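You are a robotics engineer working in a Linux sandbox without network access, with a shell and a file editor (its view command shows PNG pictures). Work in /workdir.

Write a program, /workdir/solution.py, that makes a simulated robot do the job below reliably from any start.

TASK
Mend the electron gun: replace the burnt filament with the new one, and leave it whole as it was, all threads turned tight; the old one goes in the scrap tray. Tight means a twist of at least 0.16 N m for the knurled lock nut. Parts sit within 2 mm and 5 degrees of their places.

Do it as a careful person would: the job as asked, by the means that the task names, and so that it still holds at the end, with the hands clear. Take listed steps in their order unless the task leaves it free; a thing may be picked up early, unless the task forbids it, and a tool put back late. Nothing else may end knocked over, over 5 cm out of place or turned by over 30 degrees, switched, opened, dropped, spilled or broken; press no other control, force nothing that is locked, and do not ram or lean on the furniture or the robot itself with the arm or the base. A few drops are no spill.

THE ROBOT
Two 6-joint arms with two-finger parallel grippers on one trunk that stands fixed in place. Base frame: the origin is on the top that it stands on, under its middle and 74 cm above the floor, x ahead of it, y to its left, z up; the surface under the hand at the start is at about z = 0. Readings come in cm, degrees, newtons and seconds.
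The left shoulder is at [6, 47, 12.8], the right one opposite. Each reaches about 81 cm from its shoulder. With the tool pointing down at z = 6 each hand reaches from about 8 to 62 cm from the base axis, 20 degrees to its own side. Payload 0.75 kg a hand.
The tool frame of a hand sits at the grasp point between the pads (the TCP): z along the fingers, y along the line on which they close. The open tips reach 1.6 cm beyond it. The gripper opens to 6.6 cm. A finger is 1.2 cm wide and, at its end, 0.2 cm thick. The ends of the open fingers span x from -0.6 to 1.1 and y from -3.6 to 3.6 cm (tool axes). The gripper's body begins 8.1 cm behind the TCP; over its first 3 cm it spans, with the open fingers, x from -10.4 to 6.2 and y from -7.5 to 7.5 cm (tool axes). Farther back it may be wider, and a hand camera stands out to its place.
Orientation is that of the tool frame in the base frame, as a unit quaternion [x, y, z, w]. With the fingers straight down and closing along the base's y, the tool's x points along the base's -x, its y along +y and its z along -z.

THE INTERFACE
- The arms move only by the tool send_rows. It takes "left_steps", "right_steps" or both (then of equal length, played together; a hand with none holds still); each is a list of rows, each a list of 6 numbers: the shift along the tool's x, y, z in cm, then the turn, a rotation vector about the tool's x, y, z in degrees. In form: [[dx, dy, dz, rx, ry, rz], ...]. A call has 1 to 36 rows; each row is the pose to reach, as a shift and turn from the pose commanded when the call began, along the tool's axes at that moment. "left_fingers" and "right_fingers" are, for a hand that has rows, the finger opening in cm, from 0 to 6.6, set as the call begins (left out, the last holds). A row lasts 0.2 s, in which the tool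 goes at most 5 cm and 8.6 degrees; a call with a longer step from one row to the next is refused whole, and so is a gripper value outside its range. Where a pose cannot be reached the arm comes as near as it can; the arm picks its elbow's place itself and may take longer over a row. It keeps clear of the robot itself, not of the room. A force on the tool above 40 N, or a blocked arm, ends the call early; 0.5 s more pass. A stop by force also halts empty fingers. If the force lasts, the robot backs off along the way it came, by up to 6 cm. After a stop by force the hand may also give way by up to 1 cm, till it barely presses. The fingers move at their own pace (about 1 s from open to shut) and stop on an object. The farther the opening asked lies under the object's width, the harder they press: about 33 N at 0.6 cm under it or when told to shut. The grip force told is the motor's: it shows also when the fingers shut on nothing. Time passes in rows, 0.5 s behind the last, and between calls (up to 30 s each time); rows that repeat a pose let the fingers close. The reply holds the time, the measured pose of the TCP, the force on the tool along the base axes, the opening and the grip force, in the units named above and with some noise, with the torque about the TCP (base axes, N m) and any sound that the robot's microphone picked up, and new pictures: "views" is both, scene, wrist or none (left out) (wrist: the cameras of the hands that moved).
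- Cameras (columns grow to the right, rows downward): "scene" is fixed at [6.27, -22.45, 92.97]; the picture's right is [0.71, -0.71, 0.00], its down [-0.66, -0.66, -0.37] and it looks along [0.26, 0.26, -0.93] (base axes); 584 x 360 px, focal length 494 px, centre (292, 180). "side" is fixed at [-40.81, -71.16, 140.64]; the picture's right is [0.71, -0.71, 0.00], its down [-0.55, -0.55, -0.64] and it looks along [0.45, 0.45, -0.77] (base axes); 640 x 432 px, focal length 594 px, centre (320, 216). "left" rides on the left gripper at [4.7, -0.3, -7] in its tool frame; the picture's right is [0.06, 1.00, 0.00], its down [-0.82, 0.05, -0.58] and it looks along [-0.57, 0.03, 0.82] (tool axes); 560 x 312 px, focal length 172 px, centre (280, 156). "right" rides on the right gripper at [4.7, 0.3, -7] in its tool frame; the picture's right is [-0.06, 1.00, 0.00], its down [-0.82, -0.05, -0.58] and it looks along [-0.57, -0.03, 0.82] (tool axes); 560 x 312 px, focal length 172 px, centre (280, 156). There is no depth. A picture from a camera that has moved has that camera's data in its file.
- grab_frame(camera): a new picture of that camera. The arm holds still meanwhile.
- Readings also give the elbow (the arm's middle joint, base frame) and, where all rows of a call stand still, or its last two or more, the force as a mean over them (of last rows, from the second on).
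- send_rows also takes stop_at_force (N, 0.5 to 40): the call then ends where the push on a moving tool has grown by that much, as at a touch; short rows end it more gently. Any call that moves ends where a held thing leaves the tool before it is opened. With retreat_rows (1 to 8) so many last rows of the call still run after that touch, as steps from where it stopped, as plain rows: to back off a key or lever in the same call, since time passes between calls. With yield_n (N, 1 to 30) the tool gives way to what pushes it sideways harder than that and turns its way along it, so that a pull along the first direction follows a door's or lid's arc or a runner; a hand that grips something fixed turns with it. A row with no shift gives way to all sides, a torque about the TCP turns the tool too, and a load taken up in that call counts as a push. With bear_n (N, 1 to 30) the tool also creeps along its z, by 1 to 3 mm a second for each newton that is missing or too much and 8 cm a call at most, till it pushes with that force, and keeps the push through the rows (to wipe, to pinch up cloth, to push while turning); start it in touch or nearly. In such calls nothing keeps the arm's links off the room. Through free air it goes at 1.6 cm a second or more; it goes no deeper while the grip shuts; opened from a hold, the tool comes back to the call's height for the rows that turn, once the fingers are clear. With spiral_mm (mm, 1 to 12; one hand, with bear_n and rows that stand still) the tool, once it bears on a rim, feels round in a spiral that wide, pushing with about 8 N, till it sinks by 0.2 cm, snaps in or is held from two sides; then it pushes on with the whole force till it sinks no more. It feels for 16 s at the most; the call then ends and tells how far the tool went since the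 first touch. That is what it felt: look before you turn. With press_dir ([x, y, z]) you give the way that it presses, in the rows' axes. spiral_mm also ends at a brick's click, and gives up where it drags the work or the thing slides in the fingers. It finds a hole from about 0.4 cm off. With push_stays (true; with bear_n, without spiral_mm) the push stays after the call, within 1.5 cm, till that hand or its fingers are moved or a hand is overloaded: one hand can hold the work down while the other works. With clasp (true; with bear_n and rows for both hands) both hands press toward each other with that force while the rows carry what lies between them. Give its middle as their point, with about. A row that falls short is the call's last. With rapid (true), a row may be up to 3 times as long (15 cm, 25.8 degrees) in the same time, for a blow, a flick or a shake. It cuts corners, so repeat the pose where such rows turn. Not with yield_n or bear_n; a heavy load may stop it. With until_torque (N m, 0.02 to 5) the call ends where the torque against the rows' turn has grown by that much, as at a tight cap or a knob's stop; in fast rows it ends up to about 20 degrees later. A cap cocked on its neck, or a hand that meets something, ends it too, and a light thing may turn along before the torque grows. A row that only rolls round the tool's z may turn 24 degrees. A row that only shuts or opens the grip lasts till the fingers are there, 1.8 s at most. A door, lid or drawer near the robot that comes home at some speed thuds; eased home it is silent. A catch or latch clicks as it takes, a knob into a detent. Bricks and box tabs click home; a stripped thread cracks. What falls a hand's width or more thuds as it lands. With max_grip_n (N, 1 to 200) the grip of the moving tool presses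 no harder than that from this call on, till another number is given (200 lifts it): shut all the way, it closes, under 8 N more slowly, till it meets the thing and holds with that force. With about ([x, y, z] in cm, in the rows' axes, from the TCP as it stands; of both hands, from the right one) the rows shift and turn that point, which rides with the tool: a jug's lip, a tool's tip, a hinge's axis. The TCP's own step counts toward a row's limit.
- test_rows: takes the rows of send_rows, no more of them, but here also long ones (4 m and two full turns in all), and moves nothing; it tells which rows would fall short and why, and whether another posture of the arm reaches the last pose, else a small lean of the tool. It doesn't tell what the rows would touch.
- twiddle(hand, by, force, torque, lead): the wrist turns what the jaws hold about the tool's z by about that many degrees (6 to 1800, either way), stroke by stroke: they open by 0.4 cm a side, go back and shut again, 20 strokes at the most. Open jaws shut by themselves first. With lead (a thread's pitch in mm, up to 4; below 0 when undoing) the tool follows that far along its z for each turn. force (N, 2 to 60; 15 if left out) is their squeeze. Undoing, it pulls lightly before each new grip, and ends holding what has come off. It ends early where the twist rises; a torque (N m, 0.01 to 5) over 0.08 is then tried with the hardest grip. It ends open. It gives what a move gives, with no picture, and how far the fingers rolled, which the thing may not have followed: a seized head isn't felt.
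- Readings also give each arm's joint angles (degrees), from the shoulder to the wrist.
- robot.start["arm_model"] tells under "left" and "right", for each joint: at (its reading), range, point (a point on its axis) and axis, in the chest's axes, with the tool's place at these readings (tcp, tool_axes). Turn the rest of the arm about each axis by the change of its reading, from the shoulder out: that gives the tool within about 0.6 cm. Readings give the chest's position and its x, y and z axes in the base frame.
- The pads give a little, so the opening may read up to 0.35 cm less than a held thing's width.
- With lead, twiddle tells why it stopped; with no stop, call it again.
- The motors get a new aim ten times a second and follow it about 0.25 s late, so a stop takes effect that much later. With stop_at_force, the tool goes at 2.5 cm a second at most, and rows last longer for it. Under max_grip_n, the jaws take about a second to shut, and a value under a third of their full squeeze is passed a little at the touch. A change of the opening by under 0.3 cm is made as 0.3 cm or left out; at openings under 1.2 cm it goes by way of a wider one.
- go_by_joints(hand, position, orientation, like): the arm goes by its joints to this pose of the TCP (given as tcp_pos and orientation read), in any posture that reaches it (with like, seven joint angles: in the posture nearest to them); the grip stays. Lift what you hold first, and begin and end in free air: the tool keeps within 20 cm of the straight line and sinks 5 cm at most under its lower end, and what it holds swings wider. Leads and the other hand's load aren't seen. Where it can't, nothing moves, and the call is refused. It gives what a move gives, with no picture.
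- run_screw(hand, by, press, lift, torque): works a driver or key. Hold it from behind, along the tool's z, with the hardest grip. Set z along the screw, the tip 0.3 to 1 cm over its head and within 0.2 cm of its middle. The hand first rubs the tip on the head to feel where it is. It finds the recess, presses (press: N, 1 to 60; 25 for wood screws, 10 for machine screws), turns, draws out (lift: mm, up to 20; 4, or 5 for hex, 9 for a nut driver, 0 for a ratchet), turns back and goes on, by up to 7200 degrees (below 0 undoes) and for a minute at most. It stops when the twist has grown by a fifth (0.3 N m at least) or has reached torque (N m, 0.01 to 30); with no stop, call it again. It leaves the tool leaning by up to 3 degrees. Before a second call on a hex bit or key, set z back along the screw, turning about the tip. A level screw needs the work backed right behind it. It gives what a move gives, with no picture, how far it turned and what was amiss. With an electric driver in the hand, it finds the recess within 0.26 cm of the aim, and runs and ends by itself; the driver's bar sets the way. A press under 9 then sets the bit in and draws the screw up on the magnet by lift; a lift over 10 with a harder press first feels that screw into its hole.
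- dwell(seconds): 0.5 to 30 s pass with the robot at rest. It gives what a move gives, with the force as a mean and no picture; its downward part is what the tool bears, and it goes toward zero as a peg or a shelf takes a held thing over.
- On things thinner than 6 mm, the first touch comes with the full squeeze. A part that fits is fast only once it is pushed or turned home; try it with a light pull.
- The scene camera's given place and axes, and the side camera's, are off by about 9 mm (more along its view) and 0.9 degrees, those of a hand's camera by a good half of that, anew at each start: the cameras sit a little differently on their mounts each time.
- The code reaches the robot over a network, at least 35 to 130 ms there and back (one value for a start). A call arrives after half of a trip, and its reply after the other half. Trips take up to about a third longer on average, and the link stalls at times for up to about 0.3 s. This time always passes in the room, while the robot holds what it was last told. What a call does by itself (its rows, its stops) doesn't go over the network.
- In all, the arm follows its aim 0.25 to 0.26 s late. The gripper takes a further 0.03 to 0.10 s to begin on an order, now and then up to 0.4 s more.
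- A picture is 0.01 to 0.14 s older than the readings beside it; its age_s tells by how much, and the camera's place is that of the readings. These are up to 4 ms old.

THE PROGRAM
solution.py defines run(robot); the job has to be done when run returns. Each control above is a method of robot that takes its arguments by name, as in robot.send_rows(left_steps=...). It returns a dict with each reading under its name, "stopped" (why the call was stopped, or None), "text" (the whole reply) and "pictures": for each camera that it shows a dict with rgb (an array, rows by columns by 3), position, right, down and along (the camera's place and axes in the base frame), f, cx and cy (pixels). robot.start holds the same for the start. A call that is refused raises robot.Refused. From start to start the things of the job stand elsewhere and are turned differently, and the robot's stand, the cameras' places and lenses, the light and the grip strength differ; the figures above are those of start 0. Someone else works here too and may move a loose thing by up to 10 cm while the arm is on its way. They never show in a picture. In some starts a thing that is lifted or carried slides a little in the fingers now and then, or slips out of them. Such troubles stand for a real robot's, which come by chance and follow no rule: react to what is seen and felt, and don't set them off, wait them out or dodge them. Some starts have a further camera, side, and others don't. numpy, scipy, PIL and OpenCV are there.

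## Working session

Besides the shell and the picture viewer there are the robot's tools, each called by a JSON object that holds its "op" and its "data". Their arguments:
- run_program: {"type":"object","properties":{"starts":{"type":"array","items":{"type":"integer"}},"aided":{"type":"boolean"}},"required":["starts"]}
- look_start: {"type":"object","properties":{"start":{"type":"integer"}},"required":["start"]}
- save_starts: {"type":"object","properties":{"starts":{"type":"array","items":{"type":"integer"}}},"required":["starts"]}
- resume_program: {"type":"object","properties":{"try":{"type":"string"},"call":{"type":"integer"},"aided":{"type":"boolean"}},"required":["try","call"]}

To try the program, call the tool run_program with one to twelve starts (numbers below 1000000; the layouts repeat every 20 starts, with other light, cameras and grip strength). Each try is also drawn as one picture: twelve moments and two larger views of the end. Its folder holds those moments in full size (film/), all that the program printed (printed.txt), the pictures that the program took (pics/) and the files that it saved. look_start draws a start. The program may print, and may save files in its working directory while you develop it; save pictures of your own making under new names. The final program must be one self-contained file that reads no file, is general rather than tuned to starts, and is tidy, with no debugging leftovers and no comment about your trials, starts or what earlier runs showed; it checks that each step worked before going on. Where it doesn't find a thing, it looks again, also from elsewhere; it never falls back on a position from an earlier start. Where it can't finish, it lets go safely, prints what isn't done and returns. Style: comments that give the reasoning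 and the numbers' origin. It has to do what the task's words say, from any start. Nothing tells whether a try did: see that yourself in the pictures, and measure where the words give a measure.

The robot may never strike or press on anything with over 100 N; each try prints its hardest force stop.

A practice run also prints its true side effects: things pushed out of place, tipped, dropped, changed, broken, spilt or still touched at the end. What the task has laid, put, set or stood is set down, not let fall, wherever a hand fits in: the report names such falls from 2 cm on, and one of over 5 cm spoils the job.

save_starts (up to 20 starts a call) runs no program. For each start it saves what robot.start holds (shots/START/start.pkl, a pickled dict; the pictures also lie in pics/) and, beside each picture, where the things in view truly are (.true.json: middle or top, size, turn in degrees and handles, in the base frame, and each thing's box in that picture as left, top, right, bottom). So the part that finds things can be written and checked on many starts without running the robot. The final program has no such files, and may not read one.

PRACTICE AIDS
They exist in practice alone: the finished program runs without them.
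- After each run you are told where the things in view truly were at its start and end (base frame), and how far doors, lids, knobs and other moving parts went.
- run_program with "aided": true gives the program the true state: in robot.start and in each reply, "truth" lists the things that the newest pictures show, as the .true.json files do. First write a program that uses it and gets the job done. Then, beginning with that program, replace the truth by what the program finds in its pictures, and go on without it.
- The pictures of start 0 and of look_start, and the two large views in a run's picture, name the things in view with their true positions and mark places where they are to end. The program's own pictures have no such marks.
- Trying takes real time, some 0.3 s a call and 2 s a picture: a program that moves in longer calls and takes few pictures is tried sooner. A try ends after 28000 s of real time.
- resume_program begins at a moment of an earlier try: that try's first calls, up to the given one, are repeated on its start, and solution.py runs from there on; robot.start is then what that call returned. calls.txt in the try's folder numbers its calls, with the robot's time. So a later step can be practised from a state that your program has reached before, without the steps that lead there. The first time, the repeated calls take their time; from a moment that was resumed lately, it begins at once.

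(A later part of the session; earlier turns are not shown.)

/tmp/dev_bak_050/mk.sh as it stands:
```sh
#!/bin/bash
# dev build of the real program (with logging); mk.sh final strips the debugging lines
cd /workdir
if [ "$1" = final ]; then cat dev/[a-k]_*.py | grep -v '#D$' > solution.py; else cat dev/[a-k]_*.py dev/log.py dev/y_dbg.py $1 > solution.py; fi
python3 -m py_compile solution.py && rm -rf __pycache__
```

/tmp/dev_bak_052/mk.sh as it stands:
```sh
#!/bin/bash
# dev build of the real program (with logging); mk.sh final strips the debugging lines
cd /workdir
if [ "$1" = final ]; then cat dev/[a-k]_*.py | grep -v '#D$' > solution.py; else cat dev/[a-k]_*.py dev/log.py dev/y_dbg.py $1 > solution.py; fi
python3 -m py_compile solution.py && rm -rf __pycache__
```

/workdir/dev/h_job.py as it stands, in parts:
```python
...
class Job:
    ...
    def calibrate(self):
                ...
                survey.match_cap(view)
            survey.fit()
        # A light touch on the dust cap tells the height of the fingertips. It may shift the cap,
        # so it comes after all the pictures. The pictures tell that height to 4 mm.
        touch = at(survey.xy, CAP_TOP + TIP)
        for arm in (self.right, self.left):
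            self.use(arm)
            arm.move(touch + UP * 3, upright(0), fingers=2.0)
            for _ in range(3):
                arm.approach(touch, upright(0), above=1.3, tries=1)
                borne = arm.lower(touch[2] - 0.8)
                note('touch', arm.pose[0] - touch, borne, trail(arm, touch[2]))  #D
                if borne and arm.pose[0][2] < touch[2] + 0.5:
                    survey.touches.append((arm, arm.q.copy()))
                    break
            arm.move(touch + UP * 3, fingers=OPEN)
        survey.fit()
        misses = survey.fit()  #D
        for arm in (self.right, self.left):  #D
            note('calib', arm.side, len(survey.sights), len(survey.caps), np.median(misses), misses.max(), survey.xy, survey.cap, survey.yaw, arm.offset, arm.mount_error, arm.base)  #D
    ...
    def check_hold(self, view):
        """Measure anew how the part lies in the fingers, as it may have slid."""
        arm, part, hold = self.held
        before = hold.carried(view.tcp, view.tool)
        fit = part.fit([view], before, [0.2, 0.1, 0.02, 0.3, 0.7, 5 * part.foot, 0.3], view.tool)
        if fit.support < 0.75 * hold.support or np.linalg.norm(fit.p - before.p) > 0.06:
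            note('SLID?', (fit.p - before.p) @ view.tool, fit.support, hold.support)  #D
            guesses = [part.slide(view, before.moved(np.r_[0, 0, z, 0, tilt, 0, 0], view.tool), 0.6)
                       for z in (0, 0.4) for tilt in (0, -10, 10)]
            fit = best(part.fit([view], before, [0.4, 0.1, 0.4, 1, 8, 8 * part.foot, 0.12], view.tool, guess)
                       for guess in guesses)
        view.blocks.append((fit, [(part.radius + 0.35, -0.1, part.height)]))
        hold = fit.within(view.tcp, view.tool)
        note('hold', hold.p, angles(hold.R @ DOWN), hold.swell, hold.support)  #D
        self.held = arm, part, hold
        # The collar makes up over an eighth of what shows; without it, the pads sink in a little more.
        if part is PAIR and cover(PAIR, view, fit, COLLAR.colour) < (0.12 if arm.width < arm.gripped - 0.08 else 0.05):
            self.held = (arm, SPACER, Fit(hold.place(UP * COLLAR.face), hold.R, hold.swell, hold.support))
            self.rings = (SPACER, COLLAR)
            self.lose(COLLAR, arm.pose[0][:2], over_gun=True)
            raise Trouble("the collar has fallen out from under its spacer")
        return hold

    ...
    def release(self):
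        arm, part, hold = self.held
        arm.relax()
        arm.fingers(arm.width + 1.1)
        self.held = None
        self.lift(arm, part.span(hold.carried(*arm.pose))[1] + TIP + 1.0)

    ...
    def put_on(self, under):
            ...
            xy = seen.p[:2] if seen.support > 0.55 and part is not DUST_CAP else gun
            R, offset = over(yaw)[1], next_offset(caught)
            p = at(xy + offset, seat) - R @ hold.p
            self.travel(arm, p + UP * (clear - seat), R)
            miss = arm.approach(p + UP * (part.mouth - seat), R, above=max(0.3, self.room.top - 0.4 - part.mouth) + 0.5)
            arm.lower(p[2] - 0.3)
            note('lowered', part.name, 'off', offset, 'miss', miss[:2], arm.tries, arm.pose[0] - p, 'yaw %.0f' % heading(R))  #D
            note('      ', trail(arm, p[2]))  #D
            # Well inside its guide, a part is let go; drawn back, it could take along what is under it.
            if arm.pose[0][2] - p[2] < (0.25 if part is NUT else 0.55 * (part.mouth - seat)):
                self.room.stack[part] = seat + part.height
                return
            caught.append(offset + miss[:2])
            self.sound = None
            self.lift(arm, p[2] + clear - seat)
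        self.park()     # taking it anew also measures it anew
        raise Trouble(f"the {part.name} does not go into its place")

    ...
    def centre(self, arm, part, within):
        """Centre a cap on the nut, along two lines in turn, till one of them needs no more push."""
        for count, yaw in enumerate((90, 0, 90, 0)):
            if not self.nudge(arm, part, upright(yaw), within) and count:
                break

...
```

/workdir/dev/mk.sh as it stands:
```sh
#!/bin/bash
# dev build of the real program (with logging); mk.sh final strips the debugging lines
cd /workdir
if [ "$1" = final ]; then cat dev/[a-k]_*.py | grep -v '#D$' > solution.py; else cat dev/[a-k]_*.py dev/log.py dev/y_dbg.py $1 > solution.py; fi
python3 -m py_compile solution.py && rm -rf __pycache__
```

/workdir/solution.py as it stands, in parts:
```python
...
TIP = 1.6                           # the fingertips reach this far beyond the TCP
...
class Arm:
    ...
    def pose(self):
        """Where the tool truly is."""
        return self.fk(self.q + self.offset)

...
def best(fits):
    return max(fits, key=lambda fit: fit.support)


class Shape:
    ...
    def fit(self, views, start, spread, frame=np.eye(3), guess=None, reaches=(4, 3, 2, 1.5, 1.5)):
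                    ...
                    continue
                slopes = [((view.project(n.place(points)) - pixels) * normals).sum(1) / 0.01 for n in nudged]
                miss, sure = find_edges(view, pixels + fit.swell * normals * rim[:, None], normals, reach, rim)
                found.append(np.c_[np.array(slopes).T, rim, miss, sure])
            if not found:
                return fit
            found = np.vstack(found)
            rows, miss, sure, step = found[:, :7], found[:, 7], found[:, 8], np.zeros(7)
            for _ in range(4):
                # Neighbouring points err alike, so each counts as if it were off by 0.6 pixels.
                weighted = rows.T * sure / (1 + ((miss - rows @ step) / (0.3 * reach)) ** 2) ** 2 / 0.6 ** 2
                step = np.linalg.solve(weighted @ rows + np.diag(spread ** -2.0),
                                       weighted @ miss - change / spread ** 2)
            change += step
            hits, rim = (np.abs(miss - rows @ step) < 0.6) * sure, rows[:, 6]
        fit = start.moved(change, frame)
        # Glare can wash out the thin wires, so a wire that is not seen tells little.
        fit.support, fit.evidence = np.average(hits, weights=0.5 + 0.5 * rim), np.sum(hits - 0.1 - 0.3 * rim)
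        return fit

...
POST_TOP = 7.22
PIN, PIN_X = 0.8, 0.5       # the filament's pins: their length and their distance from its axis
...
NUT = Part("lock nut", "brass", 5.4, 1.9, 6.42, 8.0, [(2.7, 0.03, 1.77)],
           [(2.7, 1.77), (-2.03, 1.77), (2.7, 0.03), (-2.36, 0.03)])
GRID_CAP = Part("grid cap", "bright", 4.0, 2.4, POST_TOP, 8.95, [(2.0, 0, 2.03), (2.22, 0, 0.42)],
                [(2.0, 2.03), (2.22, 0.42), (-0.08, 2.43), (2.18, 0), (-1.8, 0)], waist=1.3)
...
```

```bash
cd /workdir; cat dev/a_head.py dev/b_arm.py dev/e_parts.py dev/k_run.py
```

```text
import contextlib
import itertools

import cv2
import numpy as np
from scipy import ndimage
from scipy.optimize import least_squares
from scipy.spatial.transform import Rotation

UP = np.array([0.0, 0.0, 1.0])
DOWN = np.diag([-1.0, 1.0, -1.0])   # tool axes with the fingers down, closing along y
TIP = 1.6                           # the fingertips reach this far beyond the TCP
OPEN = 6.6                          # the widest opening


class Trouble(Exception):
    """A step did not work."""


class Dropped(Trouble):
    """The held part left the fingers."""


class Unreachable(Trouble):
    """The arm cannot get to a pose; nothing has moved."""


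FAULTS = (Trouble, ValueError, cv2.error)      # a picture on which a fit breaks down is a failed step too


def turn(rotvec):
    """Rotation matrix of a rotation vector in degrees."""
    return cv2.Rodrigues(np.radians(np.asarray(rotvec, float)))[0]


def angles(matrix):
    """Rotation vector, in degrees, of a rotation matrix."""
    return Rotation.from_matrix(matrix).as_rotvec(degrees=True)


def upright(yaw, pitch=0.0):
    """Tool axes with the hand camera looking towards `yaw`, and the fingers down or raised that way by `pitch`."""
    return turn(UP * yaw) @ DOWN @ turn([0, -pitch, 0])


def heading(R):
    """The yaw of tool axes, as `upright` takes it."""
    return np.degrees(np.arctan2(-R[0, 1], R[1, 1]))


def pitched(R):
    """Whether the fingers are well off the vertical."""
    return R[2, 2] > -0.96


def unit(v):
    return v / np.linalg.norm(v, axis=-1, keepdims=True)


def wrap(angle, period=360.0):
    return (angle + period / 2) % period - period / 2


def at(xy, z):
    return np.array([xy[0], xy[1], z], float)


# ------------------------------------------------------------------ the arms

class Arm:
    """One arm, steered in joint space so that friction and offsets can be made up for."""

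    JOINTS = [0, 1, 3, 4, 5, 6]     # the third of the seven readings is a dummy
    # A joint trails its aim by this many degrees while it slides (friction over stiffness).
    SLACK = np.array([0.23, 0.58, 0.42, 0.15, 0.12, 0.25])
    # The joints' travel in an approach: well over their slack, and nearly straight down.
    STROKE = np.array([0.8, 1.2, 1.4, 0.8, -2.6, 1.2])

    def __init__(self, robot, side):
        self.robot, self.side = robot, side
        self.sign = 1 if side == "right" else -1
        model = robot.start["arm_model"][side]
        chest = at((0, 0), robot.start["chest position"][2])
        self.zero = np.array(model["at"])[self.JOINTS]
        self.limits = np.array(model["range"])[self.JOINTS]
        self.axes = unit(np.array(model["axis"])[self.JOINTS])
        self.points = np.array(model["point"])[self.JOINTS] + chest
        self.home = np.array(model["tcp"]) + chest, Rotation.from_matrix(np.array(model["tool_axes"]).T).as_matrix()
        self.leftward = -np.sign(self.axes[5] @ self.home[1][:, 2])     # the last joint's sense, from above
        self.gripped = 0.0                      # the opening at which the fingers took what they hold
        self.offset = np.zeros(6)               # true joint angle minus its reading
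        self.base = np.zeros(3)                 # how far the shoulder is from where it is told
        self.take(robot.start)
        self.aim = self.q.copy()                # the commanded pose, as joint angles
        self.bias = np.zeros(6)                 # aim minus angle at which a joint feels no pull
        self.trim = np.zeros(6)                 # what the last approaches fell short by
        picture = robot.start["pictures"][side]
        p, R = self.home
        self.mount = R.T @ (picture["position"] - p), R.T @ camera_axes(picture)
        self.mount_error = np.zeros(6)          # the camera's shift and turn, in tool axes

    def fk(self, q, jacobian=False):
        R, t, lines = np.eye(3), self.base, []
        for axis, point, angle in zip(self.axes, self.points, q - self.zero):
            lines.append((R @ axis, R @ point + t))
            step = turn(axis * angle)
            t = t + R @ (point - step @ point)
            R = R @ step
        p = R @ self.home[0] + t
        if not jacobian:
            return p, R @ self.home[1]
        axes, points = np.array(lines).transpose(1, 0, 2)
        return p, R @ self.home[1], np.vstack([np.radians(np.cross(axes, p - points)).T, axes.T])

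    def ik(self, p, R, q):
        """Joint angles near q that give the pose, or None."""
        q = np.array(q, float)
        for _ in range(40):
            here, axes, J = self.fk(q, True)
            miss = np.r_[p - here, angles(R @ axes.T)]
            if np.abs(miss).max() < 1e-3:
                return q
            step = np.linalg.solve(J.T @ J + 1e-6 * np.eye(6), J.T @ miss)
            q += step / max(1.0, np.abs(step).max() / 15)
        return None

    def take(self, reply):
        """Keep a reply's readings. The TCP is told more finely than the joints, so it sets q."""
        self.reply = reply
        q = np.array(reply[self.side + "_joint angles"])[self.JOINTS]
        p, _, J = self.fk(q, True)
        self.q = q + np.linalg.solve(J[:3].T @ J[:3] + 0.1 * np.eye(6),
                                     J[:3].T @ (self.base + reply[self.side + "_tcp_pos"] - p))
        self.force = np.array(reply.get(self.side + "_mean force", reply[self.side + "_force"]))
        self.torque = np.array(reply[self.side + "_ft_torque"])
        self.width = reply[self.side + "_width"]

    @property
    def pose(self):
        """Where the tool truly is."""
        return self.fk(self.q + self.offset)

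    @property
    def wound(self):
        """How far the wrist is turned to the left, as seen from above."""
        return self.leftward * self.q[5]

    def solve(self, p, R, seed=None):
        """Joint readings at which the tool truly has this pose, or None if out of reach."""
        q = self.ik(p, R, (self.q if seed is None else seed) + self.offset)
        if q is None:
            return None
        q = q - self.offset
        q[5] = wrap(q[5])
        # Below 22 degrees the elbow is nearly stretched and the rows start to fall short.
        if q[2] < 22 or (q < self.limits[:, 0] + 3).any() or (q > self.limits[:, 1] - 3).any():
            return None
        return q

    def can_work(self, p, R):
        """Whether it reaches a pose with the wrist clear of its stops and of its dead point.

        A pitched hand's wrist swings fast as the tool rises, so the way up is tried as well.
        """
        poses = [self.solve(p + UP * up, R, self.zero) for up in ((0, 4.5) if pitched(R) else (0,))]
        return all(q is not None and abs(q[5]) < 160 and (abs(q[4]) > 20 or not pitched(R)) for q in poses)

    def reachable(self, p, R):
        """The place p, drawn in towards the shoulder as far as is needed to reach it at ease."""
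        inward = unit(at(self.points[1] - p, 0))
        for by in np.arange(0, 10, 0.5):
            q = self.solve(p + by * inward, R)
            if q is not None and q[2] > 27:
                return p + by * inward
        return p

    def send(self, aims, fingers=None, **options):
        """Play commanded joint angles as rows. False if a stop that the options ask for ended them."""
        for first in range(0, len(aims), 36):
            p0, R0 = self.fk(self.aim)
            batch = aims[first:first + 36]
            rows = [np.r_[R0.T @ (p - p0), angles(R0.T @ R)].tolist() for p, R in map(self.fk, batch)]
            call = {self.side + "_steps": rows, **options}
            if fingers is not None and first == 0:
                call[self.side + "_fingers"], self.gripped = float(min(fingers, OPEN)), 0.0
            try:
                self.take(self.robot.send_rows(**call))
            except self.robot.Refused as refusal:
                raise Trouble(f"a move of the {self.side} arm was refused: {refusal}") from None
            self.aim = np.array(batch[-1])
            why = self.reply["stopped"] or ("out of reach" if "out of reach" in self.reply["text"] else "")
            if why:
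                # After a stop the robot takes the measured pose as the commanded one.
                self.aim, self.bias, self.trim = self.q.copy(), np.zeros(6), np.zeros(6)
            if "left the tool" in why or self.width < self.gripped - 0.6:
                self.gripped = 0.0
                raise Dropped(f"the part left the {self.side} hand")
            if why and not options:
                raise Trouble(f"the {self.side} arm was stopped: {why}")
            if why:
                return False
        return True

    def track(self, path, fingers=None):
        """Lead the joints along a path: each aim runs ahead by the slack of the way it moves."""
        start, lead, aims = self.q, self.aim - self.q, []
        way = np.zeros(6)
        for k, q in enumerate(path):
            ahead = path[min(k + 2, len(path) - 1)] - (path[k - 1] if k else start)
            way = np.where(np.abs(ahead) > 0.05, np.sign(ahead), way)
            new = self.bias + way * self.SLACK
            if k == 0 and np.abs(new - lead).max() > 0.5:
                aims.append(start + lead + 0.8 * (new - lead))      # take up the slack first
            aims.append(q + new)
        self.send(aims + aims[-1:], fingers)
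        slid = np.abs(path[-1] - path[max(0, len(path) - 5)]) > 0.4
        self.bias += slid * 0.5 * np.clip(path[-1] - self.q, -0.5, 0.5)

    def line(self, p, R, step=2.5, level=lambda point: -np.inf):
        """Joint path of a straight move that eases out, which makes its end repeatable.

        `level` gives the least height at each place on the way.
        """
        goal, (p0, R0) = self.solve(p, R), self.pose
        if goal is None:
            raise Unreachable(f"the {self.side} arm cannot reach {np.round(p, 1)}")
        # The roll is counted on the last joint, so that it goes the way that has room.
        roll = goal[5] - self.q[5]
        unrolled = self.fk(np.r_[goal[:5], self.q[5]] + self.offset)[1]
        swing = angles(unrolled @ R0.T)
        length = max(np.linalg.norm(p - p0) / step, (np.linalg.norm(swing) + abs(roll)) / 7)
        speeds = [0.5] + [1.0] * int(np.ceil(length - 2)) + [0.75, 0.5, 0.25, 0.08]
        path, q = [], self.q
        for share in np.cumsum(speeds) / np.sum(speeds):
            point = p0 + share * (p - p0)
            q = self.ik(at(point, max(point[2], level(point))), turn(swing * share) @ R0, q + self.offset)
            if q is None or q[2] < 16:
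                raise Unreachable(f"the {self.side} arm cannot go straight to {np.round(p, 1)}")
            q = q - self.offset
            path.append(q + [0, 0, 0, 0, 0, share * roll])
        return path

    def move(self, p, R=None, fingers=None, **way):
        self.track(self.line(np.asarray(p, float), self.pose[1] if R is None else R, **way), fingers)

    def sinking(self):
        """The turn of the shoulder alone that sinks the tool by 1 cm (and tips it by about a degree)."""
        return -np.eye(6)[1] / self.fk(self.q, True)[2][2, 1]

    def approach(self, p, R, above=0.0, within=0.04, tries=8):
        """Come to rest where the shoulder alone can sink the tool by `above` cm onto a pose.

        Small steps make the joints stick and slip by a millimetre, but the same eased stroke,
        in which every joint slides, ends alike to 0.3 mm. It starts about 2 cm higher, and is
        repeated with the miss taken off until that is small enough.
        """
        goal = self.solve(p, R)
        if goal is None:
            raise Unreachable(f"the {self.side} arm cannot reach {np.round(p, 1)}")
        start = goal - above * self.sinking()
        slack = self.SLACK * np.sign(self.STROKE)
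        for attempt in range(tries):
            back = self.line(*self.fk(start - self.STROKE + self.offset))
            aims = [q + self.bias - slack * min(1, (k + 1) / 2) for k, q in enumerate(back)]
            aims += [start - self.STROKE * s ** 2 + self.bias + slack + self.trim
                     for s in np.r_[np.linspace(1, 0, 10), 0]]
            self.send(aims)
            if self.presses():
                raise Trouble(f"something is in the way of the {self.side} hand")
            self.trim += (0.8 if attempt == 0 else 0.5) * np.clip(start - self.q, -0.7, 0.7)
            miss = self.landing(p[2]) - p
            if np.linalg.norm(miss) < within and abs(self.q[1] - start[1]) < 0.3:
                break
        self.tries = attempt + 1  #D
        return miss

    def presses(self):
        """Whether the tool bears on something. On the way down, friction alone reads up to 5 N."""
        return self.force[2] > 11

    def landing(self, z):
        """Where the shoulder alone would bring the TCP at the height z."""
        return self.fk(self.q + self.offset + self.sinking() * (self.pose[0][2] - z))[0]

    def roll(self, by, step, **options):
        """Turn the last joint alone, to the left as seen from above."""
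        shares = np.linspace(0, 1, int(np.ceil(abs(by) / step)) + 1)[1:]
        return self.send([self.aim + np.eye(6)[5] * self.leftward * by * s for s in shares], **options)

    def shift(self, by, step=0.25):
        """Go on by a short way with the lead of the joints kept as it is."""
        p, R = self.fk(self.aim + self.offset)
        count = int(np.ceil(np.linalg.norm(by) / step)) + 1
        shares = 1 - np.linspace(1, 0, count + 1)[1:] ** 1.5
        self.send([self.ik(p + s * np.asarray(by), R, self.aim + self.offset) - self.offset for s in shares])

    def lower(self, z, step=0.15):
        """Sink till the TCP is at z or something bears it. True if it is borne.

        Only the shoulder moves; friction holds the other joints, so the tool doesn't jitter
        sideways. In free air it sticks and slips. It is borne once it lags 3 mm (6 N) more than
        it did before any slip.
        """
        start, down, sent, lag, free = self.pose[0][2], self.sinking(), 0.0, 0.0, []
        aim = np.where(down != 0, self.aim, self.q + self.bias)
        self.send([aim] * 2)
        self.log = []  #D
        while self.pose[0][2] > z + 0.03:
            height, sent = self.pose[0][2], sent + step
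            self.send([aim + down * (sent - step * share) for share in (0.4, 0, 0)])
            if height - self.pose[0][2] > 0.1:
                free.append(lag)
            lag = sent - (start - self.pose[0][2])
            self.log.append((self.pose[0][2], lag, self.force[2]))  #D
            if lag > 0.3 + min(max(free) if len(free) > 1 else 0.25, 0.35):
                return True
        return False

    def tug(self):
        """Pull upward, lightly. True if the held thing comes along.

        A free tool lags up to 4 mm behind its aim; at 6 mm it pulls with some 15 N.
        """
        (p, R), start, aim = self.pose, self.q, self.aim
        way = self.ik(p + UP, R, start + self.offset) - self.offset - start
        lead = self.bias + np.sign(way) * self.SLACK * (np.abs(way) > 0.2)
        self.log = []  #D
        for by in np.arange(0.3, 1.0, 0.15):
            self.send([start + lead + way * (by - less) for less in (0.15, 0.05, 0, 0)])
            rise = self.pose[0][2] - p[2]
            self.log += [rise, self.force[2]]  #D
            if rise > 0.3 or by - rise > 0.55:
                break
        if rise < 0.2:
            self.send([aim] * 2)
        return rise >= 0.2

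    def relax(self):
        """Take the lead off all joints, so that the hand neither pushes nor pulls."""
        self.send([self.q + self.bias] * 2)

    def fingers(self, opening):
        self.send([self.aim] * 2, fingers=opening)

    def shut(self, least, most):
        """Shut the fingers. True if they hold something of such a width; the pads give by up to 0.35 cm."""
        self.fingers(0)
        self.gripped = self.width if least - 0.4 < self.width < most + 0.25 else 0.0
        return self.gripped > 0

    def look(self):
        return HandView(self.robot.grab_frame(camera=self.side)["pictures"][self.side], self)


# ------------------------------------------------------------------ the parts of the gun

class Part(Shape):
    """A loose part. Heights are those of its underside, in cm.

    width: across the wall that the fingers take; waist: the height of that wall's middle;
    grip: the TCP's height over the underside; seat: where it sits on the gun;
    mouth: where it first meets what guides it there; foot: how far its pins reach below it.
    """

    def __init__(self, name, colour, width, grip, seat, mouth, solids, rims, wires=(), foot=0.0, waist=None):
        super().__init__(solids, rims, wires)
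        self.plain = Shape(solids, rims)
        self.name, self.colour, self.width, self.grip = name, colour, width, grip
        self.seat, self.mouth, self.foot = seat, mouth, foot
        self.radius, _, self.face = solids[0]
        self.waist = waist or self.face / 2
        self.height = self.points[:, 2].max()
        self.hull = np.vstack([self.points, [PIN_X, 0, -foot], [-PIN_X, 0, -foot]])

    def middle(self, fit):
        return fit.place(UP * self.waist)

    def span(self, fit):
        """The heights of its lowest and its highest point."""
        z = fit.place(self.hull)[:, 2]
        return z.min(), z.max()

    def resting(self, xy, floor, R):
        """The pose with these axes in which it touches a floor, with its middle over xy."""
        return Fit(at(xy - self.waist * R[:2, 2], floor - (self.hull @ R[2]).min()), R)

    def turned_over(self, fit):
        return Fit(fit.place(UP * self.face), fit.R @ turn([180, 0, 0]), fit.swell, fit.support)

    def grip_point(self, fit, R=DOWN):
        """Where the TCP goes to take the part. If it has toppled, the fingertips pass its middle by 5 mm."""
        return self.middle(fit) - R[:, 2] * (self.grip - self.waist if fit.tilt < TOPPLED else TIP - 0.5)


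POST_TOP = 7.22
PIN, PIN_X = 0.8, 0.5       # the filament's pins: their length and their distance from its axis
FALLEN = np.degrees(np.arctan2(PIN, 1.21))     # its tilt when it lies on both pins and its rim
TOPPLED = 45                # beyond this tilt a part counts as lying on its side or on its head
WIRES = [((x, 0, 0.8), (x, 0, 1.4)) for x in (PIN_X, -PIN_X)] + [((x, 0, 1.4), (0, 0, 2.17)) for x in (PIN_X, -PIN_X)]
DISC = dict(width=2.6, grip=1.75, seat=POST_TOP, mouth=POST_TOP + PIN, solids=[(1.29, 0, 0.8)],
            rims=[(1.29, 0.8), (1.29, 0)], wires=WIRES, foot=PIN)

DUST_CAP = Part("dust cap", "red", 4.7, 1.9, 8.22, 9.4, [(2.36, 0.03, 1.97)],
                [(2.36, 1.97), (2.36, 0.03), (-2.05, 0.03)])
NUT = Part("lock nut", "brass", 5.4, 1.9, 6.42, 8.0, [(2.7, 0.03, 1.77)],
           [(2.7, 1.77), (-2.03, 1.77), (2.7, 0.03), (-2.36, 0.03)])
GRID_CAP = Part("grid cap", "bright", 4.0, 2.4, POST_TOP, 8.95, [(2.0, 0, 2.03), (2.22, 0, 0.42)],
                [(2.0, 2.03), (2.22, 0.42), (-0.08, 2.43), (2.18, 0), (-1.8, 0)], waist=1.3)
COLLAR = Part("centring collar", "brass", 3.4, 1.9, POST_TOP, 8.05, [(1.68, 0, 1.17), (1.08, 1.17, 1.5)],
              [(1.68, 1.17), (1.08, 1.5), (-0.86, 1.5), (1.68, 0), (-1.42, 0)])
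SPACER = Part("copper spacer", "copper", 3.4, 1.7, 8.42, 8.75, [(1.68, 0, 0.52)],
              [(1.68, 0.52), (-1.22, 0.52), (1.68, 0), (-1.22, 0)])
# The spacer rides on the collar and is as wide, so the fingers take both at once.
PAIR = Part("collar with its spacer", "copper", 3.4, 1.9, POST_TOP, 8.05, [(1.68, 0, 1.68)],
            [(1.68, 1.68), (-1.22, 1.68), (1.68, 0)])
RINGS = (PAIR, COLLAR, SPACER)
OLD = Part("burnt filament", "brown", **DISC)
NEW = Part("new filament", "bright", **DISC)
POST = Shape([(2.17, -2, 0)], [(2.17, 0), (-0.235, 0, PIN_X), (-0.235, 0, -PIN_X)])


def run(robot):
    robot = Logged(robot)  #D
    job = Job(robot)
    # The gun comes apart from the top down, and goes together in the reverse order.
    steps = [("measure the gun's place", job.calibrate)]
    steps += [(f"take off the {part.name}", job.remove, part) for part in (DUST_CAP, NUT, GRID_CAP, PAIR)]
    steps += [("put the burnt filament in the scrap tray", job.discard)]
    steps += [(f"fit the {part.name}", job.mount, part) for part in (NEW, PAIR, GRID_CAP, NUT, DUST_CAP)]
    for count, (_, step, *arguments) in enumerate(steps):
        try:
            note('==', steps[count][0])  #D
            job.persist(step, *arguments)
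        except FAULTS as trouble:
            job.withdraw(trouble)
            print(f"Stopped, as {trouble}. Not done: {'; '.join(name for name, *_ in steps[count:])}.")
            return
    job.withdraw(None)
    robot.grab_frame(camera='scene')  #D
    print("The gun is mended.")
```

```bash
cd /workdir; cp -r dev /tmp/dev_bak_060; python3 - <<'E'
import sys; sys.path.insert(0,'/tmp'); from sub import sub
sub('h_job.py',
("""            # Well inside its guide, a part is let go; drawn back, it could take along what is under it.
            if arm.pose[0][2] - p[2] < (0.25 if part is NUT else 0.55 * (part.mouth - seat)):
""",
"""            # Well inside its guide, a part is let go; drawn back, it could take along what is under it.
            enough = p[2] + (0.25 if part is NUT else 0.55 * (part.mouth - seat))
            if part.foot:
                # Pitched fingers come to rest on the post with a corner; the pins must be 2 mm in by then.
                corner = TIP * R[2, 2] + min(0.9 * R[2, 0], -0.6 * R[2, 0])
                enough = np.clip(POST_TOP - corner + 0.12, enough, p[2] + PIN - 0.2)
            if arm.pose[0][2] < enough:
"""),
("""        if fit.support < 0.75 * hold.support or np.linalg.norm(fit.p - before.p) > 0.06:
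""",
"""        moved = np.linalg.norm(fit.p - before.p) > 0.06
        if moved or fit.support < 0.75 * hold.support:
"""),
("""            fit = best(part.fit([view], before, [0.4, 0.1, 0.4, 1, 8, 8 * part.foot, 0.12], view.tool, guess)
                       for guess in guesses)
""",
"""            slid = best(part.fit([view], before, [0.4, 0.1, 0.4, 1, 8, 8 * part.foot, 0.12], view.tool, guess)
                        for guess in guesses)
            # A pale background also weakens the outline, so a new pose has to fit clearly better.
            fit = slid if moved or slid.support > fit.support + 0.15 else fit
"""),
("""        for _ in range(3):
            self.release()
            self.centre(arm, GRID_CAP, 0.015)
""",
"""        for _ in range(4):
            self.release()
            self.centre(arm, GRID_CAP, 0.015)
"""))
E
dev/mk.sh final; wc solution.py; awk 'length>120' solution.py; grep -nE "note\(|tag\(|\.log|#D|Logged|T\(self" solution.py; ls; ls runs 2>/dev/null | tail -3; ls tries 2>/dev/null | tail
```

```text
 1964 12962 99021 solution.py
977:                found.append((abs(np.log(size / 1.05)) + 1 - roundness, xy))
dev
pics
runs
shots
solution.py
start0
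060_start20095
060_start20096
060_start20099
```

{"op": "run_program", "data": {"starts": [30009,30003,30014,30010,30029,30000,30001,30002,30004,30005,30006,30007]}}

```text
start 30009: the program ran to its end; ended at 1282 s after 670 calls; force stops 0; side effects: none; picture: runs/061_start30009/film.png
truly, at the start (base frame, cm): new filament middle [11.2, 12.9, 1.3], turned -180.0 degrees; dust cap middle [23.0, -0.5, 9.3], turned -90.0 degrees; knurled lock nut middle [23.0, -0.5, 7.3], turned -90.0 degrees; scrap top [34.8, 15.8, 0.4], turned 77.0 degrees; scrap tray middle [34.8, 15.8, 1.3], turned 77.0 degrees; leaflet middle [53.2, -2.8, 13.3], turned -91.0 degrees; filament holder middle [23.1, 20.7, 0.8], turned -106.0 degrees
truly, at the end (base frame, cm): new filament middle [23.0, -0.5, 7.9], turned -90.0 degrees; centring collar middle [23.0, -0.5, 8.0], turned -88.0 degrees; copper spacer middle [23.0, -0.5, 8.7], turned -88.0 degrees; dust cap middle [23.0, -0.5, 9.3], turned -90.0 degrees; knurled lock nut middle [23.0, -0.5, 7.3], turned -112.0 degrees; burnt filament middle [34.7, 15.3, 1.9], turned -89.0 degrees; scrap top [34.8, 15.8, 0.4], turned 77.0 degrees; filament holder middle [23.1, 20.7, 0.8], turned -106.0 degrees; scrap tray middle [34.8, 15.8, 1.3], turned 77.0 degrees; curing box door middle [45.7, 73.9, 25.2], turned to 0.0 degrees (shut 0.0, open 110.0); curing box middle [35.1, 77.0, 24.5], turned 90.0 degrees
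truly, parts that move: curing box door turns from 0 (shut) to 110 (open) degrees: 0 at the start, 0 to 0 on the way, 0 at the end
The gun is mended.

start 30003: the program ran to its end; ended at 1493 s after 774 calls; force stops 0; side effects: none; picture: runs/061_start30003/film.png
truly, at the start (base frame, cm): new filament middle [15.7, -0.7, 1.3], turned 89.0 degrees; dust cap middle [23.0, -0.5, 9.3], turned -90.0 degrees; knurled lock nut middle [23.0, -0.5, 7.3], turned -90.0 degrees; scrap top [35.0, 17.4, 0.4], turned -90.0 degrees; scrap tray middle [35.0, 17.4, 1.3], turned -90.0 degrees; filament holder middle [25.3, 17.7, 0.8], turned -109.0 degrees; leaflet middle [53.5, 2.8, 13.3], turned -96.0 degrees
truly, at the end (base frame, cm): new filament middle [23.0, -0.5, 7.9], turned 92.0 degrees; dust cap middle [23.0, -0.4, 9.3], turned -90.0 degrees; knurled lock nut middle [23.0, -0.5, 7.3], turned -113.0 degrees; burnt filament middle [34.9, 17.2, 1.9], turned -90.0 degrees; scrap top [35.0, 17.4, 0.4], turned -90.0 degrees; filament holder middle [25.3, 17.7, 0.8], turned -109.0 degrees; scrap tray middle [35.0, 17.4, 1.3], turned -90.0 degrees
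The gun is mended.

start 30014: the program ran to its end; ended at 1396 s after 745 calls; force stops 0; side effects: none; picture: runs/061_start30014/film.png
truly, at the start (base frame, cm): new filament middle [21.6, -8.3, 1.3], turned -7.0 degrees; dust cap middle [23.0, -0.5, 9.3], turned -90.0 degrees; knurled lock nut middle [23.0, -0.5, 7.3], turned -90.0 degrees; scrap top [33.9, 20.6, 0.4], turned -92.0 degrees; scrap tray middle [33.9, 20.6, 1.3], turned -92.0 degrees; leaflet middle [55.7, -1.6, 13.3], turned -88.0 degrees; filament holder middle [18.6, 13.4, 0.8], turned -130.0 degrees
truly, at the end (base frame, cm): new filament middle [23.0, -0.5, 7.9], turned 90.0 degrees; dust cap middle [23.0, -0.5, 9.3], turned -85.0 degrees; knurled lock nut middle [23.0, -0.5, 7.3], turned -110.0 degrees; burnt filament middle [34.8, 20.6, 1.7], turned -90.0 degrees; scrap top [33.9, 20.6, 0.4], turned -92.0 degrees; scrap tray middle [33.9, 20.6, 1.3], turned -92.0 degrees; filament holder middle [18.6, 13.4, 0.8], turned -130.0 degrees; curing box door middle [45.7, 73.9, 25.2], turned to 0.0 degrees (shut 0.0, open 110.0); curing box middle [35.1, 77.0, 24.5], turned 90.0 degrees
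truly, parts that move: curing box door turns from 0 (shut) to 110 (open) degrees: 0 at the start, 0 to 0 on the way, 0 at the end
Hitch: the fingers missed the lock nut.
The gun is mended.

start 30010: the program ran to its end; ended at 1403 s after 704 calls; force stops 0; side effects: none; picture: runs/061_start30010/film.png
truly, at the start (base frame, cm): new filament middle [20.3, -0.1, 2.5], turned 96.0 degrees; dust cap middle [23.0, 4.5, 9.3], turned -90.0 degrees; knurled lock nut middle [23.0, 4.5, 7.3], turned -90.0 degrees; scrap top [32.2, 20.9, 0.4], turned -125.0 degrees; scrap tray middle [32.2, 20.9, 1.3], turned -125.0 degrees; filament holder middle [19.3, 22.8, 0.8], turned -88.0 degrees; leaflet middle [55.1, 10.7, 13.3], turned -86.0 degrees
truly, at the end (base frame, cm): new filament middle [23.0, 4.5, 7.9], turned 89.0 degrees; dust cap middle [23.0, 4.5, 9.3], turned -90.0 degrees; knurled lock nut middle [23.0, 4.5, 7.3], turned -110.0 degrees; burnt filament middle [32.1, 20.6, 1.9], turned -90.0 degrees; scrap top [32.3, 20.8, 0.4], turned -125.0 degrees; filament holder middle [19.3, 22.8, 0.8], turned -88.0 degrees; scrap tray middle [32.3, 20.8, 1.3], turned -125.0 degrees
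Hitch: the lock nut is no longer where it was.
The gun is mended.

start 30029: the program ran to its end; ended at 1391 s after 710 calls; force stops 0; side effects: none; picture: runs/061_start30029/film.png
truly, at the start (base frame, cm): new filament middle [11.2, 12.9, 1.3], turned -180.0 degrees; dust cap middle [23.0, -0.5, 9.3], turned -90.0 degrees; knurled lock nut middle [23.0, -0.5, 7.3], turned -90.0 degrees; scrap top [34.8, 15.8, 0.4], turned 77.0 degrees; leaflet middle [53.2, -2.8, 13.3], turned -92.0 degrees; scrap tray middle [34.8, 15.8, 1.3], turned 77.0 degrees; filament holder middle [23.1, 20.7, 0.8], turned -106.0 degrees
truly, at the end (base frame, cm): new filament middle [23.0, -0.5, 7.9], turned -89.0 degrees; centring collar middle [23.0, -0.5, 8.0], turned -88.0 degrees; copper spacer middle [23.0, -0.5, 8.7], turned -88.0 degrees; dust cap middle [23.0, -0.5, 9.3], turned -89.0 degrees; knurled lock nut middle [23.0, -0.5, 7.3], turned -111.0 degrees; burnt filament middle [34.7, 15.5, 1.9], turned -90.0 degrees; scrap top [34.8, 15.8, 0.4], turned 77.0 degrees; filament holder middle [23.1, 20.7, 0.8], turned -106.0 degrees; scrap tray middle [34.8, 15.8, 1.3], turned 77.0 degrees; curing box door middle [45.7, 73.9, 25.2], turned to 0.0 degrees (shut 0.0, open 110.0); curing box middle [35.1, 77.0, 24.5], turned 90.0 degrees
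truly, parts that move: curing box door turns from 0 (shut) to 110 (open) degrees: 0 at the start, 0 to 0 on the way, 0 at the end
The gun is mended.

start 30000: the program ran to its end; ended at 1261 s after 658 calls; force stops 0; side effects: none; picture: runs/061_start30000/film.png
truly, at the start (base frame, cm): new filament middle [31.5, -6.7, 1.5], turned -143.0 degrees; dust cap middle [23.0, -0.5, 9.3], turned -90.0 degrees; knurled lock nut middle [23.0, -0.5, 7.3], turned -90.0 degrees; scrap top [36.1, 7.0, 0.4], turned -90.0 degrees; scrap tray middle [36.1, 7.0, 1.3], turned -90.0 degrees; filament holder middle [24.0, 13.5, 0.8], turned -91.0 degrees; leaflet middle [55.2, -6.0, 13.3], turned -88.0 degrees
truly, at the end (base frame, cm): new filament middle [23.0, -0.5, 7.9], turned -89.0 degrees; dust cap middle [23.0, -0.5, 9.3], turned -89.0 degrees; knurled lock nut middle [23.0, -0.5, 7.3], turned -109.0 degrees; burnt filament middle [36.1, 6.7, 1.9], turned -90.0 degrees; scrap top [36.1, 7.0, 0.4], turned -90.0 degrees; filament holder middle [24.0, 13.5, 0.8], turned -91.0 degrees; scrap tray middle [36.1, 7.0, 1.3], turned -90.0 degrees; curing box door middle [45.7, 73.9, 25.2], turned to 0.0 degrees (shut 0.0, open 110.0); curing box middle [35.1, 77.0, 24.5], turned 90.0 degrees
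truly, parts that move: curing box door turns from 0 (shut) to 110 (open) degrees: 0 at the start, 0 to 0 on the way, 0 at the end
The gun is mended.

start 30001: the program ran to its end; ended at 1536 s after 811 calls; force stops 0; side effects: none; picture: runs/061_start30001/film.png
truly, at the start (base frame, cm): new filament middle [32.3, -2.4, 1.5], turned -5.0 degrees; dust cap middle [23.0, -0.5, 9.3], turned -90.0 degrees; knurled lock nut middle [23.0, -0.5, 7.3], turned -90.0 degrees; scrap top [36.0, 22.6, 0.4], turned -84.0 degrees; filament holder middle [23.1, 17.3, 0.8], turned -82.0 degrees; scrap tray middle [36.0, 22.6, 1.3], turned -84.0 degrees; leaflet middle [53.5, -10.6, 13.3], turned -84.0 degrees
truly, at the end (base frame, cm): new filament middle [23.0, -0.5, 7.9], turned 89.0 degrees; dust cap middle [23.0, -0.5, 9.3], turned -90.0 degrees; knurled lock nut middle [23.0, -0.5, 7.3], turned -117.0 degrees; burnt filament middle [35.9, 22.0, 1.9], turned -90.0 degrees; scrap top [36.0, 22.6, 0.4], turned -84.0 degrees; filament holder middle [23.1, 17.3, 0.8], turned -82.0 degrees; scrap tray middle [36.0, 22.6, 1.3], turned -84.0 degrees; curing box door middle [45.7, 73.9, 25.2], turned to 0.0 degrees (shut 0.0, open 110.0); curing box middle [35.1, 77.0, 24.5], turned 90.0 degrees; leaflet middle [53.5, -10.6, 13.3], turned -84.0 degrees
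truly, parts that move: curing box door turns from 0 (shut) to 110 (open) degrees: 0 at the start, 0 to 0 on the way, 0 at the end
Hitch: the grid cap does not sit right.
The gun is mended.

start 30002: the program ran to its end; ended at 1366 s after 726 calls; force stops 0; side effects: none; picture: runs/061_start30002/film.png
truly, at the start (base frame, cm): new filament middle [9.1, 3.9, 1.5], turned 164.0 degrees; dust cap middle [18.0, -0.5, 9.3], turned -90.0 degrees; knurled lock nut middle [18.0, -0.5, 7.3], turned -90.0 degrees; scrap top [31.4, 17.1, 0.4], turned -76.0 degrees; leaflet middle [41.1, -12.7, 13.3], turned -91.0 degrees; scrap tray middle [31.4, 17.1, 1.3], turned -76.0 degrees; filament holder middle [19.7, 18.4, 0.8], turned -114.0 degrees
truly, at the end (base frame, cm): new filament middle [18.0, -0.5, 7.9], turned 90.0 degrees; centring collar middle [18.0, -0.5, 8.0], turned -89.0 degrees; copper spacer middle [18.1, -0.5, 8.7], turned -89.0 degrees; dust cap middle [18.0, -0.5, 9.3], turned -91.0 degrees; knurled lock nut middle [18.0, -0.5, 7.3], turned -119.0 degrees; burnt filament middle [31.3, 16.9, 1.9], turned -99.0 degrees; scrap top [31.4, 17.1, 0.4], turned -76.0 degrees; filament holder middle [19.7, 18.4, 0.8], turned -114.0 degrees; scrap tray middle [31.4, 17.1, 1.3], turned -76.0 degrees; leaflet middle [41.1, -12.7, 13.3], turned -91.0 degrees; curing box door middle [40.7, 73.9, 25.2], turned to 0.0 degrees (shut 0.0, open 110.0); curing box middle [30.1, 77.0, 24.5], turned 90.0 degrees
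truly, parts that move: curing box door turns from 0 (shut) to 110 (open) degrees: 0 at the start, 0 to 0 on the way, 0 at the end
The gun is mended.

start 30004: the program ran to its end; ended at 1456 s after 758 calls; force stops 0; side effects: none; picture: runs/061_start30004/film.png
truly, at the start (base frame, cm): new filament middle [26.8, 3.9, 1.5], turned 146.0 degrees; dust cap middle [18.0, -0.5, 9.3], turned -90.0 degrees; knurled lock nut middle [18.0, -0.5, 7.3], turned -90.0 degrees; scrap top [36.4, 17.1, 0.4], turned -108.0 degrees; leaflet middle [46.3, -14.1, 13.3], turned -82.0 degrees; scrap tray middle [36.4, 17.1, 1.3], turned -108.0 degrees; filament holder middle [21.2, 16.7, 0.8], turned -91.0 degrees
truly, at the end (base frame, cm): new filament middle [18.0, -0.5, 7.9], turned 90.0 degrees; centring collar middle [18.0, -0.5, 8.0], turned -90.0 degrees; copper spacer middle [18.0, -0.5, 8.7], turned -90.0 degrees; dust cap middle [18.0, -0.4, 9.3], turned -90.0 degrees; knurled lock nut middle [18.0, -0.5, 7.3], turned -144.0 degrees; burnt filament middle [36.4, 16.7, 1.9], turned -89.0 degrees; scrap top [36.4, 17.1, 0.4], turned -108.0 degrees; filament holder middle [21.2, 16.7, 0.8], turned -91.0 degrees; scrap tray middle [36.4, 17.1, 1.3], turned -108.0 degrees; leaflet middle [46.3, -14.1, 13.3], turned -82.0 degrees; curing box door middle [40.7, 73.9, 25.2], turned to 0.0 degrees (shut 0.0, open 110.0); curing box middle [30.1, 77.0, 24.5], turned 90.0 degrees
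truly, parts that move: curing box door turns from 0 (shut) to 110 (open) degrees: 0 at the start, 0 to 0 on the way, 0 at the end
The gun is mended.

start 30005: the program ran to its end; ended at 1379 s after 691 calls; force stops 0; side effects: none; picture: runs/061_start30005/film.png
truly, at the start (base frame, cm): new filament middle [17.3, -5.2, 1.5], turned -43.0 degrees; dust cap middle [23.0, 4.5, 9.3], turned -90.0 degrees; knurled lock nut middle [23.0, 4.5, 7.3], turned -90.0 degrees; scrap top [12.8, 21.0, 0.4], turned -95.0 degrees; leaflet middle [45.4, 12.3, 13.3], turned -72.0 degrees; filament holder middle [24.5, 21.1, 0.8], turned -102.0 degrees; scrap tray middle [12.8, 21.0, 1.3], turned -95.0 degrees
truly, at the end (base frame, cm): new filament middle [23.0, 4.5, 7.9], turned -91.0 degrees; grid cap middle [22.9, 4.4, 8.5], turned -90.0 degrees; dust cap middle [23.0, 4.5, 9.3], turned -92.0 degrees; knurled lock nut middle [23.0, 4.5, 7.3], turned -122.0 degrees; burnt filament middle [13.2, 21.1, 1.9], turned -91.0 degrees; scrap top [12.8, 20.9, 0.4], turned -95.0 degrees; filament holder middle [24.5, 21.1, 0.8], turned -102.0 degrees; scrap tray middle [12.8, 20.9, 1.3], turned -95.0 degrees; leaflet middle [45.4, 12.3, 13.3], turned -72.0 degrees
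The gun is mended.

start 30006: the program ran to its end; ended at 1444 s after 785 calls; force stops 0; side effects: none; picture: runs/061_start30006/film.png
truly, at the start (base frame, cm): new filament middle [27.1, -3.2, 2.5], turned -25.0 degrees; dust cap middle [23.0, -0.5, 9.3], turned -90.0 degrees; knurled lock nut middle [23.0, -0.5, 7.3], turned -90.0 degrees; scrap top [31.8, 16.3, 0.4], turned -85.0 degrees; scrap tray middle [31.8, 16.3, 1.3], turned -85.0 degrees; filament holder middle [21.8, 19.6, 0.8], turned -95.0 degrees; leaflet middle [53.7, 8.4, 13.3], turned -88.0 degrees
truly, at the end (base frame, cm): new filament middle [23.0, -0.5, 7.9], turned -90.0 degrees; dust cap middle [23.0, -0.5, 9.3], turned -91.0 degrees; knurled lock nut middle [23.0, -0.5, 7.3], turned -147.0 degrees; burnt filament middle [31.8, 15.8, 1.9], turned -91.0 degrees; scrap top [31.8, 16.2, 0.4], turned -85.0 degrees; filament holder middle [21.8, 19.6, 0.8], turned -95.0 degrees; scrap tray middle [31.8, 16.2, 1.3], turned -85.0 degrees; curing box middle [35.1, 77.0, 24.5], turned 90.0 degrees
The gun is mended.

start 30007: the program ran to its end; ended at 2184 s after 1160 calls; force stops 0; side effects: none; picture: runs/061_start30007/film.png
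truly, at the start (base frame, cm): new filament middle [20.4, 8.1, 1.5], turned -45.0 degrees; dust cap middle [23.0, -0.5, 9.3], turned -90.0 degrees; knurled lock nut middle [23.0, -0.5, 7.3], turned -90.0 degrees; scrap top [36.0, 12.2, 0.4], turned -84.0 degrees; filament holder middle [23.3, 16.6, 0.8], turned -122.0 degrees; scrap tray middle [36.0, 12.2, 1.3], turned -84.0 degrees; leaflet middle [54.2, 4.1, 13.3], turned -87.0 degrees
truly, at the end (base frame, cm): new filament middle [23.0, -0.5, 7.9], turned -90.0 degrees; centring collar middle [23.0, -0.5, 8.0], turned 15.0 degrees; copper spacer middle [22.9, -0.5, 8.7], turned -38.0 degrees; grid cap middle [22.9, -0.5, 8.5], turned -76.0 degrees; dust cap middle [23.0, -0.5, 9.3], turned -94.0 degrees; knurled lock nut middle [23.0, -0.5, 7.3], turned 44.0 degrees; burnt filament middle [35.9, 12.1, 1.9], turned -129.0 degrees; scrap top [36.0, 12.2, 0.4], turned -84.0 degrees; filament holder middle [23.3, 16.6, 0.8], turned -122.0 degrees; scrap tray middle [36.0, 12.2, 1.3], turned -84.0 degrees; curing box door middle [45.7, 73.9, 25.2], turned to 0.0 degrees (shut 0.0, open 110.0); curing box middle [35.1, 77.0, 24.5], turned 90.0 degrees
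truly, parts that move: curing box door turns from 0 (shut) to 110 (open) degrees: 0 at the start, 0 to 0 on the way, 0 at the end
Hitch: the part left the right hand.
Hitch: the part left the right hand.
Hitch: the collar with its spacer was not found.
The gun is mended.
```

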